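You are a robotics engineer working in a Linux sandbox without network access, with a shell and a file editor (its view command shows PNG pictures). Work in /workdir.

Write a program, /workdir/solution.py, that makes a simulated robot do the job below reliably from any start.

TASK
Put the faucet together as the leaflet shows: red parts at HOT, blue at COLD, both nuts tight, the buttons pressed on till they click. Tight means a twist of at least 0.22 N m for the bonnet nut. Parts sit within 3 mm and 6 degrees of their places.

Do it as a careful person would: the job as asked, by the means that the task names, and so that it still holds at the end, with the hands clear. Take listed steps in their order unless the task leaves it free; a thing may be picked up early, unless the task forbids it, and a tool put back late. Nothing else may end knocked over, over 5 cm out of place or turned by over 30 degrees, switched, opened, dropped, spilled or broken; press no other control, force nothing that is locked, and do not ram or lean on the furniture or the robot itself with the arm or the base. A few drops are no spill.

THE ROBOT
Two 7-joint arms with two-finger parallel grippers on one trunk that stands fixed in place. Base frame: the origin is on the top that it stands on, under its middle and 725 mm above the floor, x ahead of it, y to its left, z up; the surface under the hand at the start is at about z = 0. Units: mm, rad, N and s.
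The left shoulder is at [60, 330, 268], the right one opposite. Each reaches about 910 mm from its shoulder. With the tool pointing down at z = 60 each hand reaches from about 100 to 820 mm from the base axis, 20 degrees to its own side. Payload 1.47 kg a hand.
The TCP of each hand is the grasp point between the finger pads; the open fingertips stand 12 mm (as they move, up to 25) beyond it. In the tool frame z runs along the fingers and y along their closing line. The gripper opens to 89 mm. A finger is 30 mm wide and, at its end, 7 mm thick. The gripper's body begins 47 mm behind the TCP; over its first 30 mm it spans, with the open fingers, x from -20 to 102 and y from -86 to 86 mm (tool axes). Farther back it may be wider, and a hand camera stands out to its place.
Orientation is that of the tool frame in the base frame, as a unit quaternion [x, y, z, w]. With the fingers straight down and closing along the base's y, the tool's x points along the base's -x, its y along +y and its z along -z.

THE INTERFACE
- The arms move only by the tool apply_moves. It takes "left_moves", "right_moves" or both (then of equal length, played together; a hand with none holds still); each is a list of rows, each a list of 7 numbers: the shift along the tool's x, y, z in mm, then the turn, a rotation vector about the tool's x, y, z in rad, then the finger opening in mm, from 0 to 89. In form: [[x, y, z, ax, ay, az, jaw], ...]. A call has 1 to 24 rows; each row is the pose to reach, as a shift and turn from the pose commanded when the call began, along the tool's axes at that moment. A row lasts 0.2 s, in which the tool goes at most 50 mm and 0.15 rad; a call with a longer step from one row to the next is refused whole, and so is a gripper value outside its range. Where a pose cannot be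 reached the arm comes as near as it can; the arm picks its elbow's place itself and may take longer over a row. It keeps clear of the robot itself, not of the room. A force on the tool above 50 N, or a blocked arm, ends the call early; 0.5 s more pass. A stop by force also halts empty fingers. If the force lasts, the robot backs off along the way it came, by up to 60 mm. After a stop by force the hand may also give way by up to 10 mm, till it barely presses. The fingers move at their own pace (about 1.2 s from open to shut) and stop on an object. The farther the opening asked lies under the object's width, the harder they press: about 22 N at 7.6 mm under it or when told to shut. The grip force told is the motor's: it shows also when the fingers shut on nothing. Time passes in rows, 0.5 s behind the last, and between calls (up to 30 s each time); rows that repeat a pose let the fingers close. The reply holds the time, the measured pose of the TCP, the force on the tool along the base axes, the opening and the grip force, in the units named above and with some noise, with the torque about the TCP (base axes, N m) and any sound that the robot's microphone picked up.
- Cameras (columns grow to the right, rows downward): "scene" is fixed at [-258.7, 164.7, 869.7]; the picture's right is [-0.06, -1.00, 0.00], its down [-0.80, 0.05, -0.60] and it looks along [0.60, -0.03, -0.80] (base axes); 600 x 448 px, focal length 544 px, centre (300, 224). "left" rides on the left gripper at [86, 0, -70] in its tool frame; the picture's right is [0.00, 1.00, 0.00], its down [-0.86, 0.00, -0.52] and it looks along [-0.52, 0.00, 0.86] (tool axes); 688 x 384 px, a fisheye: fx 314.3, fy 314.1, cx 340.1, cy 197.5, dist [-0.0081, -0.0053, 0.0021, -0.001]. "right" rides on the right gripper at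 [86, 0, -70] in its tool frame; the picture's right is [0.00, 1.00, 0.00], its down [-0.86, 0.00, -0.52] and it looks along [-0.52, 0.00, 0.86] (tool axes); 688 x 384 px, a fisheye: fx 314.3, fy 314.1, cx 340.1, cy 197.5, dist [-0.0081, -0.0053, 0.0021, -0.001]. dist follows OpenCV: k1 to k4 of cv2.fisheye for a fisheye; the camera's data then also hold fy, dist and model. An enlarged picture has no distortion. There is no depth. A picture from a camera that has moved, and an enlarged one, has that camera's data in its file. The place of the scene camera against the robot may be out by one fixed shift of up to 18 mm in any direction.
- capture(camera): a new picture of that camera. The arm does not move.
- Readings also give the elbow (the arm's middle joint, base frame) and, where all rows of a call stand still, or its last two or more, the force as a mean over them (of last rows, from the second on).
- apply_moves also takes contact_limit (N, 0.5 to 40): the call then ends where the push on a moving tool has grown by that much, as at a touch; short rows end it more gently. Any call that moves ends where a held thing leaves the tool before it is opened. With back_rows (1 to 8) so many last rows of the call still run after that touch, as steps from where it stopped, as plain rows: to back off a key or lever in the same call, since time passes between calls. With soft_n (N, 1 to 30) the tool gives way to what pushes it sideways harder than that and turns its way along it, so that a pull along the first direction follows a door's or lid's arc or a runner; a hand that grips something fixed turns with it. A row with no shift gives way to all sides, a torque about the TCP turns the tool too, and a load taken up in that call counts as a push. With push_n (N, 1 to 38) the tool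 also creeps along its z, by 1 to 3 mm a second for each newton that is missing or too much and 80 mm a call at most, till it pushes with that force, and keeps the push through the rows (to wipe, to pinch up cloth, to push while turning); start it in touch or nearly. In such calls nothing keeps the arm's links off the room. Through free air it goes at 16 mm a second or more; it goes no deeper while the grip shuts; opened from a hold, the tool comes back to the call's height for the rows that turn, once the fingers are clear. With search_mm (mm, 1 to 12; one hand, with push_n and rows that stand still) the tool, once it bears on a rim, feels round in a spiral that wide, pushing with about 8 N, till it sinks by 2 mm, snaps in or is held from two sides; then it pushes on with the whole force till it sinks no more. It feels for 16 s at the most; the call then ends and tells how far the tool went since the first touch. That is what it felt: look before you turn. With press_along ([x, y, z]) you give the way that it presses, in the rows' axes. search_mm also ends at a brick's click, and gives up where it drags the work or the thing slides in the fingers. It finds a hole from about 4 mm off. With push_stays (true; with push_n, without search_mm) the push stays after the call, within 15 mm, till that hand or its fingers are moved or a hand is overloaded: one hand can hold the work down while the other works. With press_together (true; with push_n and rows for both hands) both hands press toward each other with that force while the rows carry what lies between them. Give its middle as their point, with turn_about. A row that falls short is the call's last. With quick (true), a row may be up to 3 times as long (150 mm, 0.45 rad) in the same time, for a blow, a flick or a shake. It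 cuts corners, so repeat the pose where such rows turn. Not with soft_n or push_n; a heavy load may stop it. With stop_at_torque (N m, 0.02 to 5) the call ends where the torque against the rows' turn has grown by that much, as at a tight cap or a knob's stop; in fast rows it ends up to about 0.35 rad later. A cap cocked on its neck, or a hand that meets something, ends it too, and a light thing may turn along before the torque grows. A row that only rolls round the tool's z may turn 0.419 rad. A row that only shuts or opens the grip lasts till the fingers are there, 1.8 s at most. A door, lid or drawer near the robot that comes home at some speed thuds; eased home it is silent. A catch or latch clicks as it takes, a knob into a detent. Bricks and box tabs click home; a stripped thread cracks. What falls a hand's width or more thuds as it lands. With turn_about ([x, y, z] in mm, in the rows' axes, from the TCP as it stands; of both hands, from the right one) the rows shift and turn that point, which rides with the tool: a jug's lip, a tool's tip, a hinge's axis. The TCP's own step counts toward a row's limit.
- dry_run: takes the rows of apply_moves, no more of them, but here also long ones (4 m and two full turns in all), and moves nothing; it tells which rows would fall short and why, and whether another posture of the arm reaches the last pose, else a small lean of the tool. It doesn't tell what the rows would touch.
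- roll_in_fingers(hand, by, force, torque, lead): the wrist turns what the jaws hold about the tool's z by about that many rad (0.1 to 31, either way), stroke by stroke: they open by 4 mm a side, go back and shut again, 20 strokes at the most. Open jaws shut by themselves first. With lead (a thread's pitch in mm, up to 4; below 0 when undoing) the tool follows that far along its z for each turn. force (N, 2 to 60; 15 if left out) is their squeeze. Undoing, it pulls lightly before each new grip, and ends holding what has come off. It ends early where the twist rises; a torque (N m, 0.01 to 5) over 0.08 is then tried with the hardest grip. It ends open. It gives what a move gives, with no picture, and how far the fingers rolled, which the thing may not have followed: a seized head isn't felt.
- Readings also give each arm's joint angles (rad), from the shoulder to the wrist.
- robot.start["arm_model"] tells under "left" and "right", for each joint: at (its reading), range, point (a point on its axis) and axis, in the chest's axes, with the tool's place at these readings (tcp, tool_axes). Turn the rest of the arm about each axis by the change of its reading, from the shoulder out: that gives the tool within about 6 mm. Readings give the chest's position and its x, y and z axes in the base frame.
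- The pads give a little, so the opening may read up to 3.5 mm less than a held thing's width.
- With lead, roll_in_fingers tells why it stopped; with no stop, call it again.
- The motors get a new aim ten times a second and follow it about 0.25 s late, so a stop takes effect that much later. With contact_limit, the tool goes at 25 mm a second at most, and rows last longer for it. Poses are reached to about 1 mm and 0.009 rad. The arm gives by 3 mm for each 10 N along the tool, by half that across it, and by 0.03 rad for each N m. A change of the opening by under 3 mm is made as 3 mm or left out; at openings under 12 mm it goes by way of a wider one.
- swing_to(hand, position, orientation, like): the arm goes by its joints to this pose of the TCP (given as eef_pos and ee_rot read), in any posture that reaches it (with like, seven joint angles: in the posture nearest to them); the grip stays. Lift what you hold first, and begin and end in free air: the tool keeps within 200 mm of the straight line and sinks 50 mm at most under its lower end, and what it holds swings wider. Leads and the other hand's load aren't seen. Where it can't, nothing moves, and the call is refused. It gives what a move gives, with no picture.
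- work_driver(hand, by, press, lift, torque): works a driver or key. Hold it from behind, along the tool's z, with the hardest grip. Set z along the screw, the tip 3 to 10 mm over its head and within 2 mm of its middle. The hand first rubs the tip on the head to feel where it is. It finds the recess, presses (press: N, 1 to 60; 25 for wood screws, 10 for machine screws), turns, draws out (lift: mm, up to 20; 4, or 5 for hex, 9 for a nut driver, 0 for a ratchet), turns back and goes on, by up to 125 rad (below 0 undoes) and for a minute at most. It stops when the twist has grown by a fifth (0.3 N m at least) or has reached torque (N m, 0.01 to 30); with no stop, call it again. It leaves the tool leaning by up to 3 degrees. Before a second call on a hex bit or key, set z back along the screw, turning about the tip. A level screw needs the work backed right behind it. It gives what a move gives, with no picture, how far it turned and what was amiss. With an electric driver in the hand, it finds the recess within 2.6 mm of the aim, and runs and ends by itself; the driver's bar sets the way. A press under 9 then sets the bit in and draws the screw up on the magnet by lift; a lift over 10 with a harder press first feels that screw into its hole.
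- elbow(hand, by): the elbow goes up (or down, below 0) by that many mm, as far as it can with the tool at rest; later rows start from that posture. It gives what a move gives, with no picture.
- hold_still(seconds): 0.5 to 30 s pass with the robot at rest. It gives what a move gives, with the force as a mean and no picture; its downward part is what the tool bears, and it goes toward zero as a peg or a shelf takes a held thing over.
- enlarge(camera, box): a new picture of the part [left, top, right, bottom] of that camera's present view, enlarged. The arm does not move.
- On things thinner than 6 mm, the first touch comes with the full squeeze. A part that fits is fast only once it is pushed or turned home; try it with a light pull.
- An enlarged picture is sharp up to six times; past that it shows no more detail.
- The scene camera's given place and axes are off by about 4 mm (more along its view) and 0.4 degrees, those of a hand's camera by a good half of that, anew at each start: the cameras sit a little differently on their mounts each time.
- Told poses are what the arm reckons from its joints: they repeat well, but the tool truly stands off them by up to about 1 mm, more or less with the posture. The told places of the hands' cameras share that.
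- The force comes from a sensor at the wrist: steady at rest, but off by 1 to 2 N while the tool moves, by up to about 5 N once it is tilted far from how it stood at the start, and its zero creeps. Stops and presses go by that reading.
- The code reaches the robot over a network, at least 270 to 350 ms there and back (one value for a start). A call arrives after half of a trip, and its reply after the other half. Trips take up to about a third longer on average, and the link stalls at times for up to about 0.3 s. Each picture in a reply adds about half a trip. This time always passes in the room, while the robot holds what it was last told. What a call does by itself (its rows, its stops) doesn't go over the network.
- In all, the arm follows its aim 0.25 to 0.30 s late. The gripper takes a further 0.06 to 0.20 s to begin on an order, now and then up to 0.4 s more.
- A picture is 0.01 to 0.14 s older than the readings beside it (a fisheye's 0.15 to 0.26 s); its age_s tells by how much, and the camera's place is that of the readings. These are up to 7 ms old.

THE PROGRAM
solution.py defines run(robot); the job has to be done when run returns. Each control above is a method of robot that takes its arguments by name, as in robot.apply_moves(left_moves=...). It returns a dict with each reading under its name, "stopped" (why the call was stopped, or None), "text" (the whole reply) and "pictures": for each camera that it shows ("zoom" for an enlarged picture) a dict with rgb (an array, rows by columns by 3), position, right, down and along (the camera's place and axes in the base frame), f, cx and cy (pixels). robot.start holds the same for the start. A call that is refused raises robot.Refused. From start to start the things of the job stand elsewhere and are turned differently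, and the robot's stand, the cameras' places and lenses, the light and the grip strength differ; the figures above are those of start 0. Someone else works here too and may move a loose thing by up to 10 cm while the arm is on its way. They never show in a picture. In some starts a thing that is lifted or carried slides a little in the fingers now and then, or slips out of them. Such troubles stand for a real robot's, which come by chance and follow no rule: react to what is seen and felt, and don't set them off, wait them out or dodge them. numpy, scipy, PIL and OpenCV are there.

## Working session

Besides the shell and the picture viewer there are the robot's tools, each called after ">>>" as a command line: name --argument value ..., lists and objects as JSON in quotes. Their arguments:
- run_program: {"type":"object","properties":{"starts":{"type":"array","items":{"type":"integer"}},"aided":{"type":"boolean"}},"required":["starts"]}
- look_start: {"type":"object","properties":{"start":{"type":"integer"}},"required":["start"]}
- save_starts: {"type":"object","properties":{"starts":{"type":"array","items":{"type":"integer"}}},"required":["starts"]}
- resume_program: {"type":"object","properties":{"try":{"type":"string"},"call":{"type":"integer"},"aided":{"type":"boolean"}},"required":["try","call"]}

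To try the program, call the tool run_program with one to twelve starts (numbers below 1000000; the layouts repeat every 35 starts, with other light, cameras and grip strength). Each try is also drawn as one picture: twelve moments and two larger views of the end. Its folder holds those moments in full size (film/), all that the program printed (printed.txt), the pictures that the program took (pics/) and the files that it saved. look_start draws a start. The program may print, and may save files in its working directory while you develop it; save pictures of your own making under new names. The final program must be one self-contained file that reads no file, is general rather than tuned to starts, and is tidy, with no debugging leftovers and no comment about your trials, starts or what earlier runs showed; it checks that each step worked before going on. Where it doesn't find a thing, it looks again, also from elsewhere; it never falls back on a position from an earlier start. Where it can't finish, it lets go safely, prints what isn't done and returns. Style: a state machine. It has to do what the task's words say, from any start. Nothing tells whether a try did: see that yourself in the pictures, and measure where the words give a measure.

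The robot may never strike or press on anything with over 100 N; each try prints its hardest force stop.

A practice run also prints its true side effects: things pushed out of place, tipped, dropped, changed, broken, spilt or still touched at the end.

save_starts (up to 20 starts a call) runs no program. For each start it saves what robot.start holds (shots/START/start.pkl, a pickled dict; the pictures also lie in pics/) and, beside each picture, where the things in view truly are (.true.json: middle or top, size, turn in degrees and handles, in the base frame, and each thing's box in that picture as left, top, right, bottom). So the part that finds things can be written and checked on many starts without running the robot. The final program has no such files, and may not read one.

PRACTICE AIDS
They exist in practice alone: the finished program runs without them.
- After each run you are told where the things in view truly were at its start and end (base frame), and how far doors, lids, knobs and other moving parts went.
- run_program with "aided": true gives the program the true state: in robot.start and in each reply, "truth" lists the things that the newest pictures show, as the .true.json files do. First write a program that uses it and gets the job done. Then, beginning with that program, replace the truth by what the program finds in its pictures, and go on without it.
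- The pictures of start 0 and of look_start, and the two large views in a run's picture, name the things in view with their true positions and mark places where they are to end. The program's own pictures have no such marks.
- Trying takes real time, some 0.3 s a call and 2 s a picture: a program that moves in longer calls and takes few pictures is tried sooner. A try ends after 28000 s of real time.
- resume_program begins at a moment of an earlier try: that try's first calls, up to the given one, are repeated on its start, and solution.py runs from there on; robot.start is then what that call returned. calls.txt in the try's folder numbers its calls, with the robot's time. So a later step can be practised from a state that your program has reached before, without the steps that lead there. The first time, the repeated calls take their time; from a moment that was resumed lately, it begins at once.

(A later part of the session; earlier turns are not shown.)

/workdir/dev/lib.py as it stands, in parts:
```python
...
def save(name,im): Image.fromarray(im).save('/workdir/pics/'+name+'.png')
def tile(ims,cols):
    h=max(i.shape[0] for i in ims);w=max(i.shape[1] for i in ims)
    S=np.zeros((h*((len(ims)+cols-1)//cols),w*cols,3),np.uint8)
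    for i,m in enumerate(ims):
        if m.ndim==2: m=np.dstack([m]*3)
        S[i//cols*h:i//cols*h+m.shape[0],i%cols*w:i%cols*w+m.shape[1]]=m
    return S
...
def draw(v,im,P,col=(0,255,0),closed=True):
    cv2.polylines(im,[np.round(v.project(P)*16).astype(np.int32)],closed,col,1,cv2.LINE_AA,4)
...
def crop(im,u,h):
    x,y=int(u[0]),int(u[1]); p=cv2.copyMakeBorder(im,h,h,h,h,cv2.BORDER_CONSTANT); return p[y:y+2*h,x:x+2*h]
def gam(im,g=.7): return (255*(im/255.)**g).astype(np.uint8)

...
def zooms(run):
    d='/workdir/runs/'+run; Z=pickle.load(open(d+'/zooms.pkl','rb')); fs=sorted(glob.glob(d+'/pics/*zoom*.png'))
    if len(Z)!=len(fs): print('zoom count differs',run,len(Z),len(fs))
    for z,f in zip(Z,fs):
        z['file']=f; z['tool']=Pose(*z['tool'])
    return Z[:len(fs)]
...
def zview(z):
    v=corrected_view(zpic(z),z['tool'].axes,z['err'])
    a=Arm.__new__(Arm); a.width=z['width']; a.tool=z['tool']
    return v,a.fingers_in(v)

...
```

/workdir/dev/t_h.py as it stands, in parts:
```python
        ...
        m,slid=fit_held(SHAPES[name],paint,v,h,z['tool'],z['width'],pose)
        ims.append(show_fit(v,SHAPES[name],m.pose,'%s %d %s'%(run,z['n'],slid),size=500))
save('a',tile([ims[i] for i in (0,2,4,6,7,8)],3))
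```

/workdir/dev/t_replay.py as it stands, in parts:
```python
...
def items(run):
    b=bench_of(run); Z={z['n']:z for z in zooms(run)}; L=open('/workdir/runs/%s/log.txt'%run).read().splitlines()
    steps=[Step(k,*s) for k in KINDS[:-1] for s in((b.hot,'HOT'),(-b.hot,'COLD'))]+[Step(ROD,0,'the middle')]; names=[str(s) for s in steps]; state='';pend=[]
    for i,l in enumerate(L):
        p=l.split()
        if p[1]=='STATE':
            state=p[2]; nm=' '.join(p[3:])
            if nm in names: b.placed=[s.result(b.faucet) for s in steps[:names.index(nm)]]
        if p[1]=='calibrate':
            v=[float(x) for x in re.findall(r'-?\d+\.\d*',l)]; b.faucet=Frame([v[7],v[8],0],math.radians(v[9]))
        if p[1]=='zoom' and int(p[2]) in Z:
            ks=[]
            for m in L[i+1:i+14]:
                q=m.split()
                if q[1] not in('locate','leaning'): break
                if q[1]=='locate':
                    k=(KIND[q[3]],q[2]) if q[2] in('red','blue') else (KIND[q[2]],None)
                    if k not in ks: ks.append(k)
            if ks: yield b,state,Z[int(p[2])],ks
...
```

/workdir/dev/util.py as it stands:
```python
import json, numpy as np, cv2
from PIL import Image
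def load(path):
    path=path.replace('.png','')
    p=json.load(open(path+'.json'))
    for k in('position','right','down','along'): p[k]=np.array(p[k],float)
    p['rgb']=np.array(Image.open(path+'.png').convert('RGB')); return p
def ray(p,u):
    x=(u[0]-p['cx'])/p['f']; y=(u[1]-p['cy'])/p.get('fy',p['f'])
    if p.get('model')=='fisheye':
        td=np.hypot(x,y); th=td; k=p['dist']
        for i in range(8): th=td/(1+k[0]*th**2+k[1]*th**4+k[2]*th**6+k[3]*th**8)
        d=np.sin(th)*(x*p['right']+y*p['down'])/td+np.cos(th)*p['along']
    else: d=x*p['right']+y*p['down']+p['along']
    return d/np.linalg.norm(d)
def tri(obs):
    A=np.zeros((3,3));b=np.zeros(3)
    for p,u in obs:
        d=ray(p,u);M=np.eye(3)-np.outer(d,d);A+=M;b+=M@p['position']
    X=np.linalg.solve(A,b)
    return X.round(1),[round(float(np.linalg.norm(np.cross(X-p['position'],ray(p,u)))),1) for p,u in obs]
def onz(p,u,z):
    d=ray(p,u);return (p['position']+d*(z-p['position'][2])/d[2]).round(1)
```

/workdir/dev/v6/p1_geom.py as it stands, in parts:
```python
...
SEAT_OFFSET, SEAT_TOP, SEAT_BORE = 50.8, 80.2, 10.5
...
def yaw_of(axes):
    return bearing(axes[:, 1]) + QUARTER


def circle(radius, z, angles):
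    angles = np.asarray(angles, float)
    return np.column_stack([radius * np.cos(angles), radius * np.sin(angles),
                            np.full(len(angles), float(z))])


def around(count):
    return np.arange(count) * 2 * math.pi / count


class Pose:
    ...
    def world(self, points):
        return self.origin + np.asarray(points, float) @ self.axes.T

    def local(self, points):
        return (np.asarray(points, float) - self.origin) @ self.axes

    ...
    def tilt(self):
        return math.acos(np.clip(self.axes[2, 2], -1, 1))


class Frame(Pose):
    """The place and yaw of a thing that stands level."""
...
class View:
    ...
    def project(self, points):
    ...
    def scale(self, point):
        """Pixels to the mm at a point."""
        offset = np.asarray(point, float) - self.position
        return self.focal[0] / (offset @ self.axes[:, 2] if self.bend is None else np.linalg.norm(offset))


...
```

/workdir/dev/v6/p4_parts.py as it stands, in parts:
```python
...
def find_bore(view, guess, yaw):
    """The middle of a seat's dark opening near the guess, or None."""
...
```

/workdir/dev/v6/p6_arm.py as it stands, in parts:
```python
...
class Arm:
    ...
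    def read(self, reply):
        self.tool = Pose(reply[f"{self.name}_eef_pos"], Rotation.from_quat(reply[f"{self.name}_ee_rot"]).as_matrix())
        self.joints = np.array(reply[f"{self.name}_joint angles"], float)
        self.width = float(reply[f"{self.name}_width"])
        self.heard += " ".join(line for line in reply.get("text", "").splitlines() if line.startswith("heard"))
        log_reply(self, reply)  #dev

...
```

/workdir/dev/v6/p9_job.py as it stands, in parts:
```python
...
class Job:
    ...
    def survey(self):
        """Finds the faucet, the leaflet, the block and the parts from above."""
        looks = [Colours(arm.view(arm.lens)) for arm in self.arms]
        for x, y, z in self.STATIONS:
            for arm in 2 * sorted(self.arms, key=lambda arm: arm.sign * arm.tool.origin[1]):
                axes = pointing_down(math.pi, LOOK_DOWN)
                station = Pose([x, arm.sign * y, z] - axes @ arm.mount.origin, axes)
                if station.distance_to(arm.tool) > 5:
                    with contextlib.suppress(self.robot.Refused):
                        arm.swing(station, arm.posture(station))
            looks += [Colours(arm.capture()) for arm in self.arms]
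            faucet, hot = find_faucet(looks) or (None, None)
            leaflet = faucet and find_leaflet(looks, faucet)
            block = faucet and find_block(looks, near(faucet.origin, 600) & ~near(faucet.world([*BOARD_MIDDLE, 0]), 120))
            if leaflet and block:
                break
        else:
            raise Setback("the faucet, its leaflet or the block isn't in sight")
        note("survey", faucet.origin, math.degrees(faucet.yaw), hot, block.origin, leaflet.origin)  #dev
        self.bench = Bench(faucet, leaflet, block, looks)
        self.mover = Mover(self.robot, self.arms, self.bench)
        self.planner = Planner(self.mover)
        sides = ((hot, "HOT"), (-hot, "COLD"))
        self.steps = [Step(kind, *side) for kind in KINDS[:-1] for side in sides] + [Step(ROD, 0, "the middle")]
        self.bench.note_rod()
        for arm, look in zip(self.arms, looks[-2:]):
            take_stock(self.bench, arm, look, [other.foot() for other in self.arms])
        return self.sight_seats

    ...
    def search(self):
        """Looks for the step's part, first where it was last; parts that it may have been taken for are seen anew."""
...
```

```bash
cd /workdir/runs; for r in 013_start{1,4,7,9,11} 015_* 017_* 018_*; do a=$(grep -c "excess after search" $r/log.txt); b=$(grep -c " excess -\?[0-9]" $r/log.txt); echo -n "$r $a/$b  "; done; echo; for k in 73 74 79; do grep -n -B14 "SETBACK the fingers didn't close" 018_start$k/log.txt | sed 's/\["\(right\|left\) joints.*//' | cut -c1-190; grep -A40 "SETBACK the fingers didn't close" 018_start$k/log.txt | grep "found\|locate" | head -3 | cut -c1-150; echo; done
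```

```text
013_start1 1/9  013_start4 2/10  013_start7 1/9  013_start9 1/9  013_start11 0/9  015_start10 4/9  015_start12 2/9  015_start13 2/9  015_start14 1/9  015_start15 3/9  015_start16 2/10  015_start18 3/9  015_start19 0/9  015_start3 7/10  015_start5 4/9  015_start6 1/10  015_start8 5/9  017_start35 0/3  017_start36 2/9  017_start37 0/0  017_start38 2/8  017_start39 2/10  017_start40 0/10  017_start42 1/8  017_start44 2/8  017_start45 13/15  017_start46 0/0  017_start47 1/10  017_start52 0/0  018_start70 1/9  018_start71 2/9  018_start72 9/10  018_start73 2/9  018_start74 7/9  018_start75 2/9  018_start76 3/9  018_start77 1/9  018_start78 0/9  018_start79 0/9  018_start80 0/9  018_start81 1/9  
558- 624.4 swing right [ 519.82 -419.53   93.08] [-16.   0.]
559- 626.0    -> [ 519.3 -419.1   92.6] yaw -16.0 w 30.10 f [0.1, -0.1, 0.6] Tz 0.00 q3 -0.01  
560- 627.3    -> [ 519.5 -419.7   92.3] yaw -16.1 w 30.10 f [0.1, 0.1, 0.5] Tz 0.00 q3 -0.01  
561- 627.3 zoom 44 right [ 519.82 -419.53    6.15]
562- 627.3 locate blue button [[ 517.5 -418.5    6.2] tilt 0 yaw 134.0 sup 1.00 fill 0.90 alone 1.00]
563- 627.3 letter blue 0.92 134.00
564- 627.3 move right [ 517.45 -418.46   27.08] 29.75 {'contact_limit': 6}
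565- 632.1    -> [ 517.3 -418.6   26.7] yaw -16.1 w 30.10 f [0.0, 0.2, 0.5] Tz 0.00 q3 -0.01  
566- 632.1 move right [ 517.45 -418.46   27.08] 0 {}
567- 633.8    -> [ 517.3 -418.6   26.7] yaw -16.1 w 0.00 f [0.0, 0.2, 0.5] Tz 0.00 q3 -0.01  
568- 633.8 move right [ 517.45 -418.46   27.08] 22.00 {}
569- 635.4    -> [ 517.3 -418.6   26.7] yaw -16.1 w 22.10 f [0.0, 0.2, 0.4] Tz 0.00 q3 -0.01  
570- 635.4 move right [ 517.45 -418.46   93.08] 22.00 {}
571- 636.9    -> [ 517.  -418.8   92. ] yaw -16.1 w 22.10 f [-0.1, 0.2, 0.2] Tz 0.00 q3 -0.01  
572: 636.9 SETBACK the fingers didn't close on the blue button
 643.8 locate blue cartridge [[ 484.5 -447.6   34.5] tilt 0 yaw 33.5 sup 0.33 fill -0.53 alone 0.98]
 643.8 locate blue button [[ 477.2 -453.2    6.1] tilt 0 yaw 0.0 sup 0.98 fill 0.88 alone 1.00]
 643.8 found blue button [ 477.21 -453.16    6.15] 0

412- 513.4    -> [ 330.7 -299.3  240. ] yaw 232.7 w 66.70 f [0.8, 1.1, 0.3] Tz 0.00 q3 -0.01  
413- 513.4 swing right [ 330.64 -299.15   89.5 ] [232.83   0.  ]
414- 515.1    -> [ 330.  -299.2   89.4] yaw 232.9 w 66.40 f [0.8, 0.8, 0.5] Tz 0.01 q3 0.02  
415- 516.4    -> [ 330.3 -299.2   89.7] yaw 232.9 w 66.40 f [0.9, 0.7, 0.6] Tz 0.00 q3 0.02  
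416- 516.4 zoom 36 right [ 330.64 -299.15   12.  ]
417- 516.4 locate handle [[ 325.6 -294.5   12. ] tilt 0 yaw 52.7 sup 1.00 fill 0.81 alone 1.00]
418- 516.4 move right [ 325.63 -294.48   23.5 ] 67.00 {'contact_limit': 6}
419- 521.5    -> [ 325.4 -294.8   23.6] yaw 232.9 w 66.40 f [0.9, 1.0, 0.4] Tz 0.00 q3 0.04  
420- 521.5 move right [ 325.63 -294.48   23.5 ] 0 {}
421- 523.8    -> [ 326.3 -294.5   24.5] yaw 232.8 w 0.00 f [2.3, 0.2, 3.0] Tz 0.01 q3 0.04  
422- 523.8 move right [ 325.63 -294.48   23.5 ] 22.00 {}
423- 525.5    -> [ 326.7 -294.4   25.1] yaw 232.8 w 21.60 f [0.4, 0.3, 6.1] Tz 0.01 q3 0.05  
424- 525.5 move right [ 325.63 -294.48   89.5 ] 22.00 {}
425- 527.0    -> [ 324.2 -294.6   88.2] yaw 232.3 w 21.90 f [0.7, 0.7, 0.5] Tz 0.00 q3 0.05  
426: 527.0 SETBACK the fingers didn't close on the handle
 538.6 locate handle [[ 393.6 -334.2   12. ] tilt 0 yaw 50.1 sup 0.98 fill 0.80 alone 1.00]
 538.6 locate nut [[ 386.9 -340.1   19.3] tilt 90 yaw -43.2 sup 0.25 fill -0.79 alone 1.00]
 538.6 found handle [ 393.57 -334.19   12.  ] 0

331- 314.6    -> [246.9 140.3 240.3] yaw 135.8 w 50.80 f [0.8, -0.4, 0.0] Tz -0.03 q3 0.04  
332- 314.6 swing right [247.04 139.46  96.44] [135.58  30.  ]
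333- 316.1    -> [247.1 139.1  96. ] yaw 135.6 w 50.80 f [0.2, -0.3, -0.7] Tz 0.01 q3 0.05  
334- 317.4    -> [247.  139.2  96.1] yaw 135.6 w 50.80 f [0.5, -0.2, -0.3] Tz -0.01 q3 0.05  
335- 317.4 zoom 39 right [263.09 123.76   9.53]
336- 317.4 locate nut [[262.4 121.3   7.2] tilt 0 yaw 0.0 sup 0.98 fill 0.90 alone 1.00]
337- 317.4 move right [258.47 125.12  30.41] 50.57 {'contact_limit': 6}
338- 322.2    -> [258.4 125.1  30.3] yaw 135.6 w 50.80 f [0.0, -0.5, -0.3] Tz 0.03 q3 0.04  
339- 322.2 move right [258.47 125.12  30.41] 0 {}
340- 324.2    -> [258.4 125.2  30.4] yaw 135.6 w 0.00 f [-0.1, -0.5, -0.2] Tz 0.04 q3 0.04  
341- 324.2 move right [258.47 125.12  30.41] 22.00 {}
342- 325.9    -> [258.3 125.2  30.4] yaw 135.6 w 22.00 f [0.0, -0.1, -0.3] Tz 0.01 q3 0.04  
343- 325.9 move right [246.27 137.07  94.16] 22.00 {}
344- 327.4    -> [246.  136.5  94. ] yaw 135.6 w 22.00 f [0.3, -0.2, -0.5] Tz -0.01 q3 0.04  
345: 327.4 SETBACK the fingers didn't close on the nut
 335.2 locate nut [[280.8 185.1   7.1] tilt 0 yaw 0.0 sup 0.81 fill 0.88 alone 1.00]
 335.2 found nut [280.56 184.91   7.34] 1
 335.2 locate nut [[472.7 216.3  19.3] tilt 90 yaw -148.8 sup 0.11 fill -0.13 alone 0.97]
```

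```bash
cd /workdir/runs; for k in 72 74 70 79 80; do echo == $k; grep "calibrate" 018_start$k/log.txt | cut -c1-260; grep TRUTH 018_start$k/log.txt | python3 -c "
import sys,re
for l in sys.stdin:
    e=[float(x) for x in re.search(r'\[([^\]]*)\]',l).group(1).split()]; c=[(m[0],[float(x) for x in m[1].split(',')]) for m in re.findall(r\"'([^']*)', \[([^\]]*)\]\",l)]
    if not c or e[2]<140: continue
    n,b=min(c,key=lambda x:sum((a-b)**2 for a,b in zip(e,x[1]))); print('   ',l.split()[0],n,[round(b-a,1) for a,b in zip(e,b)])
"; done
```

```text
== 72
  59.9 calibrate [-1.8  -0.7   0.24] [1.1  0.15 0.22] [ 444.99 -120.11] 225.02 [-0.01 -0.08 -0.12  0.45  0.02 -0.02 -0.07 -0.2   0.08  0.01 -0.04 -0.01  0.14  0.06]
  83.5 calibrate [-5.84  2.91  5.19] [ 6.83 16.03 -0.63] [ 445.09 -120.2 ] 225.14 [-0.18  0.47  0.16 -0.08  0.26  0.02 -0.08 -0.47  0.04 -0.09 -0.37  0.61 -0.11 -0.44  0.4   0.2 ]
    106.7 red cartridge [1.6, -1.7, -0.4]
    152.1 blue cartridge [1.6, -0.6, -1.3]
    197.7 bonnet nut [3.4, -2.3, 1.1]
    220.8 bonnet nut [2.9, -1.7, 0.9]
    363.9 bonnet nut [1.2, -0.4, -0.8]
    503.9 cross handle [1.5, -0.2, -0.8]
    551.9 cross handle [2.3, -0.8, 0.2]
    635.4 red index button [-0.5, 2.3, -0.2]
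    689.3 blue index button [-1.9, 0.5, -0.2]
    735.8 pop-up rod [1.7, -1.1, -0.4]
== 74
  59.8 calibrate [1.31 1.   2.61] [-1.67  4.25 -0.37] [ 409.55 -155.63] 225.06 [ 0.08 -0.12 -0.45  0.64  0.08  0.   -0.05 -0.31 -0.    0.07  0.02  0.04  0.04 -0.15  0.02  0.09]
  82.7 calibrate [-1.54 -0.18  4.74] [-0.35 15.14  0.1 ] [ 410.32 -155.44] 225.21 [-0.06  0.02  0.15 -0.14 -0.11  0.05  0.02 -0.07 -0.03  0.01 -0.09 -0.01  0.16  0.13]
    111.9 red cartridge [0.1, 0.8, -1.2]
    154.0 blue cartridge [1.6, -1.2, -0.1]
    206.0 bonnet nut [1.3, -0.5, 0.0]
    348.0 bonnet nut [1.2, -0.8, -0.3]
    489.8 cross handle [0.5, -0.5, -0.8]
    562.6 cross handle [1.2, -0.1, -0.2]
    611.9 red index button [-0.2, 1.8, -0.2]
    655.7 blue index button [1.2, 0.0, -0.3]
    685.7 blue index button [-2.6, -1.0, -0.4]
    732.2 pop-up rod [-0.0, -0.4, -1.2]
== 70
  69.1 calibrate [-2.65  0.35 -1.11] [ 4.29 -5.52 -0.1 ] [374.97  49.27] 135.09 [-0.02  0.   -0.02 -0.07  0.04  0.04  0.08 -0.04 -0.04  0.11  0.03  0.03 -0.07 -0.05]
  92.9 calibrate [ 0.77 -0.62 -0.25] [-0.18  1.22  0.3 ] [375.36  49.27] 135.05 [ 0.6   0.71  0.01 -0.19  0.06 -0.12 -0.03 -0.13 -0.04  0.15 -0.16 -0.18 -0.03  0.17 -0.03  0.04]
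    116.6 red cartridge [-0.5, 0.2, 0.9]
    192.5 blue cartridge [0.0, 0.0, 0.6]
    233.0 bonnet nut [0.2, 0.2, -0.1]
    385.9 bonnet nut [0.7, 0.8, 0.2]
    559.7 cross handle [-1.0, -1.2, -0.8]
    644.2 cross handle [-1.0, -0.6, 0.2]
    689.2 red index button [0.2, 0.3, 0.2]
    734.8 blue index button [0.0, 0.6, 0.2]
    781.1 pop-up rod [0.5, 1.6, -0.7]
== 79
  70.8 calibrate [ 0.19 -3.12  0.99] [-1.7   0.46  0.72] [374.69  50.01] 134.93 [ 0.05  0.11  0.07  0.04 -0.13 -0.05 -0.07  0.05  0.03 -0.09 -0.02 -0.08  0.05  0.01]
  94.9 calibrate [-0.45 -0.71 -1.85] [-6.87 -0.77  0.35] [374.52  49.51] 134.84 [ 0.61  0.95  0.04  0.02  0.1  -0.12 -0.03 -0.11  0.02 -0.03 -0.08 -0.09 -0.19  0.08 -0.12  0.04]
    121.2 red cartridge [0.2, -0.7, -0.6]
    164.8 blue cartridge [-0.1, -0.6, 0.0]
    208.8 bonnet nut [0.3, -0.4, 0.2]
    366.1 bonnet nut [0.2, -0.7, 0.1]
    505.7 cross handle [-0.6, -0.9, 0.0]
    548.6 cross handle [0.2, 0.7, -0.1]
    588.2 red index button [-0.2, -1.1, 0.8]
    632.4 blue index button [-1.0, -0.4, -0.2]
    677.3 pop-up rod [-0.1, -0.4, 0.1]
== 80
  62.1 calibrate [-1.27 -4.6   1.37] [ 4.72 -0.96  0.84] [ 409.9  -156.29] 225.04 [ 0.02 -0.04 -0.01 -0.01  0.05  0.02  0.07  0.04 -0.05  0.01 -0.08  0.09  0.01 -0.08 -0.03 -0.03]
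  85.9 calibrate [ 1.59  2.3  -1.05] [ 1.65  2.17 -0.55] [ 410.15 -155.52] 224.94 [ 0.06 -0.11 -0.01 -0.03  0.06 -0.06 -0.07  0.15 -0.14 -0.09  0.05 -0.01  0.11  0.12 -0.06  0.06]
    115.0 red cartridge [0.7, 0.9, -0.4]
    157.6 blue cartridge [1.0, 1.1, -0.2]
    205.1 bonnet nut [0.7, -0.4, -0.1]
    337.1 bonnet nut [0.6, -0.3, 0.8]
    470.9 cross handle [-0.7, 0.3, -0.1]
    512.0 cross handle [-0.8, -0.1, -0.7]
    552.2 red index button [0.6, -0.5, 0.7]
    595.5 blue index button [-0.2, -0.1, -0.8]
    639.8 pop-up rod [-0.6, 0.2, -0.4]
```

```bash
cd /workdir/dev; cat > t_inhand.py <<'E'
from lib import *
import re
def inhand(run):
    L=open('/workdir/runs/%s/log.txt'%run).read().splitlines(); Z={z['n']:z for z in zooms(run)}; last=None; out={'left':[],'right':[]}
    for l in L:
        p=l.split()
        if p[1]=='zoom': last=Z.get(int(p[2]))
        if p[1]=='TRUTH' and last is not None and last['held']:
            e=np.array([float(x) for x in re.search(r'\[([^\]]*)\]',l).group(1).split()]); c=[np.array([float(x) for x in m[1].split(',')]) for m in re.findall(r"'([^']*)', \[([^\]]*)\]",l)]
            if not c or e[2]<140: continue
            b=min(c,key=lambda x:np.linalg.norm(x-e))
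            if np.linalg.norm(b-e)<5 and last['tool'].tilt()>3: out[last['arm']].append(((b-e)@last['tool'].axes,last['err']))
    return out
if __name__=='__main__':
  for run in sorted(d.split('/')[-1] for a in sys.argv[1:] for d in glob.glob('/workdir/runs/'+a)):
    for arm,v in inhand(run).items():
        if len(v)>=3: E=np.array([x[0] for x in v]); print('%-13s %-5s n%2d'%(run,arm,len(v)),'mean',np.median(E,0),'sd',E.std(0),'cal',v[0][1][:3],v[0][1][3:]*1000)
E
python3 t_inhand.py '015_*' '017_*' '018_*'
```

```text
015_start10   right n 6 mean [ 0.27 -0.39  0.6 ] sd [0.59 0.26 0.48] cal [-3.04  1.69  0.65] [-0.08  6.78 -0.39]
015_start12   left  n 3 mean [ 0.69 -0.8  -0.65] sd [0.81 0.63 0.6 ] cal [-1.2   0.6  -0.44] [ 3.51  6.12 -0.1 ]
015_start12   right n 6 mean [-0.7  -0.06  0.08] sd [0.99 0.12 0.66] cal [ 1.57 -1.74 -0.88] [-3.5  -2.03  0.41]
015_start13   left  n 4 mean [-1.41  0.66 -0.26] sd [0.75 0.84 0.33] cal [-0.73  0.8   0.84] [ 1.49 -1.1  -0.26]
015_start13   right n 5 mean [-0.12  0.35 -0.05] sd [0.49 0.32 0.31] cal [-1.43 -1.54  3.18] [-4.04 -0.69  0.24]
015_start14   right n 9 mean [ 0.93 -0.01  0.1 ] sd [0.74 0.49 0.4 ] cal [-2.5  -0.39  2.29] [-1.09  2.12  0.17]
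015_start15   left  n 5 mean [ 0.74 -0.27 -0.01] sd [0.87 0.38 1.06] cal [-4.82 -0.91  3.46] [-6.85  8.26  0.31]
015_start15   right n 4 mean [ 0.2   0.21 -0.57] sd [0.57 0.47 0.49] cal [-1.65 -1.89 -2.69] [-0.37 -0.43  0.66]
015_start16   right n10 mean [-0.12 -0.78  0.15] sd [0.64 0.46 0.6 ] cal [ 1.77  0.81 -3.11] [ 2.24 -0.06 -0.27]
015_start18   left  n 6 mean [0.03 1.1  0.15] sd [0.93 0.66 0.59] cal [-0.1   0.85  1.18] [-4.68  0.62 -0.29]
015_start18   right n 3 mean [-0.4  -0.19  0.15] sd [0.93 0.24 0.18] cal [ 0.18  0.07 -1.95] [-1.95 -0.01 -0.06]
015_start19   left  n 9 mean [ 0.51 -0.02 -0.2 ] sd [1.04 0.57 0.35] cal [-1.68 -1.75  1.62] [0.22 2.53 0.53]
015_start3    right n10 mean [0.56 0.36 0.05] sd [0.76 0.33 0.75] cal [-6.03  0.96  3.76] [ 0.07  7.28 -0.26]
015_start5    right n 8 mean [ 0.11  0.05 -0.28] sd [0.62 0.25 0.5 ] cal [ 1.87 -1.23  3.04] [-2.75  0.85  0.25]
015_start6    left  n 4 mean [-0.7  -0.31  0.15] sd [0.85 0.33 1.03] cal [ 2.93 -0.14 -1.29] [-0.94  0.68  0.23]
015_start6    right n 6 mean [ 0.61 -0.7  -0.23] sd [0.53 0.4  0.22] cal [-4.9   1.2   1.95] [-0.63 -1.02 -0.45]
015_start8    left  n 9 mean [-0.37 -0.18  0.  ] sd [0.84 0.35 0.61] cal [-3.49  0.85  3.63] [-0.65  7.82 -0.16]
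017_start36   right n 8 mean [-0.81  0.63  0.22] sd [0.79 0.46 0.56] cal [ 0.27 -2.11  2.48] [ 1.82 -0.35  0.51]
017_start38   right n 8 mean [ 0.06 -0.15  0.17] sd [0.49 0.21 0.55] cal [0.9  0.02 1.7 ] [-0.61  1.65 -0.03]
017_start39   right n10 mean [ 0.31 -0.03 -0.1 ] sd [0.64 0.32 0.79] cal [-3.22 -2.5   1.52] [4.02 5.11 0.77]
017_start40   right n10 mean [-0.03  0.03  0.08] sd [0.42 0.28 0.35] cal [-1.67 -1.94  1.66] [ 1.98 -1.54  0.6 ]
017_start42   left  n 5 mean [-0.01  0.46  0.35] sd [1.09 0.38 0.77] cal [-4.01 -1.45  5.06] [-1.65  1.66  0.33]
017_start42   right n 3 mean [-0.08  0.09  0.37] sd [0.5  0.39 0.54] cal [-3.14 -0.88  1.28] [-1.84  6.05  0.33]
017_start44   right n 6 mean [0.74 0.53 0.2 ] sd [0.45 0.31 0.21] cal [-2.3  -0.04  4.04] [-9.78  6.2  -0.04]
017_start45   right n17 mean [ 0.53 -0.09 -0.25] sd [0.52 0.29 0.58] cal [ 1.5  -0.75  0.2 ] [-0.04 -2.58  0.18]
017_start47   left  n 5 mean [-0.01 -0.36 -0.2 ] sd [0.27 0.28 0.18] cal [-1.76  2.62 -1.42] [ 0.55 -0.64 -0.61]
017_start47   right n 5 mean [-0.11  0.48  0.25] sd [0.25 0.16 0.41] cal [-0.84  0.33  4.15] [-1.65  3.43 -0.13]
018_start70   left  n 6 mean [ 0.14  0.05 -0.2 ] sd [0.79 0.3  0.4 ] cal [-2.65  0.35 -1.11] [ 4.29 -5.52 -0.1 ]
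018_start70   right n 3 mean [-1.16 -0.2  -0.19] sd [0.88 0.18 0.7 ] cal [ 0.77 -0.62 -0.25] [-0.18  1.22  0.3 ]
018_start71   right n 8 mean [0.17 0.22 0.02] sd [0.41 0.22 0.42] cal [-0.99  0.63  1.98] [-2.57 -1.68 -0.1 ]
018_start72   right n10 mean [ 2.1  -0.67  0.32] sd [0.85 0.31 0.7 ] cal [-5.84  2.91  5.19] [ 6.83 16.03 -0.63]
018_start73   right n 9 mean [-0.13 -0.12 -0.1 ] sd [0.71 0.31 0.73] cal [ 1.41 -0.33 -3.31] [ 2.45 -2.77  0.14]
018_start74   right n10 mean [ 1.18 -0.39  0.35] sd [0.64 0.27 0.43] cal [-1.54 -0.18  4.74] [-0.35 15.14  0.1 ]
018_start75   right n 8 mean [-0.14 -0.29  0.18] sd [0.77 0.31 0.92] cal [-1.82  2.29  1.01] [ 1.37  1.31 -0.57]
018_start76   left  n 3 mean [-0.07 -0.16  0.3 ] sd [0.44 0.19 0.19] cal [-1.26  1.65 -2.92] [-0.82  2.23 -0.51]
018_start76   right n 6 mean [-0.6   0.19 -0.08] sd [0.6  0.24 0.16] cal [ 3.61  2.25 -4.09] [ 1.69 -0.58 -0.68]
018_start77   left  n 6 mean [ 0.17 -0.12  0.32] sd [0.78 0.39 0.56] cal [ 0.52 -0.33  3.65] [-4.02 -0.21  0.1 ]
018_start77   right n 3 mean [ 0.46 -1.04  0.  ] sd [0.67 0.55 0.39] cal [ 0.49 -0.75 -0.64] [-2.1   4.7   0.19]
018_start78   left  n 9 mean [ 0.01 -0.84  0.3 ] sd [0.93 0.35 0.86] cal [-2.3   3.5   2.42] [ 3.06  5.78 -0.72]
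018_start79   left  n 9 mean [ 0.32  0.32 -0.04] sd [0.71 0.38 0.37] cal [ 0.19 -3.12  0.99] [-1.7   0.46  0.72]
018_start80   right n 7 mean [0.22 0.22 0.1 ] sd [0.62 0.29 0.58] cal [ 1.59  2.3  -1.05] [ 1.65  2.17 -0.55]
018_start81   left  n 9 mean [ 0.12 -0.59  0.2 ] sd [0.92 0.51 0.47] cal [ 0.98  2.52 -1.28] [ 0.57 -1.24 -0.59]
```

```bash
cd /workdir/dev; cat > t_cal3.py <<'E'
from t_replay import *
def sightings(run):
    L=open('/workdir/runs/%s/log.txt'%run).read().splitlines(); Z={z['n']:z for z in zooms(run)}; out={}; cur=[]; state=''
    F=None
    for l in L:
        p=l.split()
        if p[1]=='STATE': state=p[2]
        if p[1]=='zoom' and state=='sight_seats' and abs(Z[int(p[2])]['point'][2]-SEAT_TOP)<.01: cur.append(Z[int(p[2])])
        if p[1]=='calibrate':
            v=[float(x) for x in re.findall(r'-?\d+\.\d*',l)]; out[cur[-1]['arm']]=([z for z in cur if z['arm']==cur[-1]['arm']],Frame([v[7],v[8],0],math.radians(v[9])))
    return out
if __name__=='__main__':
    ims=[]
    for a in sys.argv[1:]:
        run,arm=a.split(':'); zs,F=sightings(run)[arm]
        for z in zs:
            v,_=zview(z)
            for side in(1,-1):
                s=F.world([0,side*SEAT_OFFSET,SEAT_TOP]); b=find_bore(v,s,F.yaw); im=gam(v.rgb).copy()
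                if b is not None: draw(v,im,b+circle(SEAT_BORE,0,around(60)))
                h=int(v.scale(s)*19); im=cv2.resize(crop(im,np.clip(v.project(s),0,v.size-1),h),(200,200),interpolation=cv2.INTER_AREA); cv2.putText(im,'%s %d %s'%(run[-2:],side,None if b is None else (b-s)[:2].round(2)),(2,12),0,.4,(255,255,0),1); ims.append(im)
            print(run,z['tool'].origin,np.degrees(yaw_of(z['tool'].axes)),z['tool'].local(F.world([0,0,SEAT_TOP])))
        ims+= [ims[0]*0]*(-len(ims)%8)
    save('z',tile(ims,8))
E
python3 t_cal3.py 018_start72:right 018_start74:right 018_start79:right 018_start70:right
```

```text
018_start72 [ 444.8 -120.3  229.8] 253.739827377263 [ -0.6   -0.19 149.6 ]
018_start72 [ 444.8 -120.2  189.9] -16.551850889971476 [  0.34   0.35 109.7 ]
018_start72 [ 445.  -119.9  229.9] 73.41901318620603 [ -0.5   -0.01 149.7 ]
018_start72 [ 445.2 -120.1  190. ] 163.44848277493298 [ -0.33   0.15 109.8 ]
018_start74 [ 409.3 -155.5  229.8] 251.4483060592259 [  0.04  -1.02 149.6 ]
018_start74 [ 409.5 -155.5  189.5] -18.642012886275456 [  0.58  -0.07 109.3 ]
018_start74 [ 409.4 -155.9  230. ] 71.60815744569697 [  0.48   0.55 149.8 ]
018_start74 [ 409.9 -155.2  189.6] 161.35798711372453 [ -0.66   0.16 109.4 ]
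018_start79 [374.7  50.  229.7] -84.40866420824048 [  0.45   0.65 149.5 ]
018_start79 [374.2  50.  189.9] 5.272976194464523 [  0.72   0.32 109.7 ]
018_start79 [374.1  49.9 229.8] 95.19038882052482 [ -0.85   0.36 149.6 ]
018_start79 [374.7  49.9 189.9] 185.38733613679565 [ -0.01  -0.16 109.7 ]
018_start70 [375.1  49.3 230.5] -84.80940867773614 [  0.29  -0.88 150.3 ]
018_start70 [374.8  49.5 190. ] 5.3873361367956525 [  0.77   0.07 109.8 ]
018_start70 [375.   49.6 230.1] 95.26764980441311 [  0.06   0.35 149.9 ]
018_start70 [375.   48.9 190.2] 185.043795745676 [ -0.83   0.32 110.  ]
```

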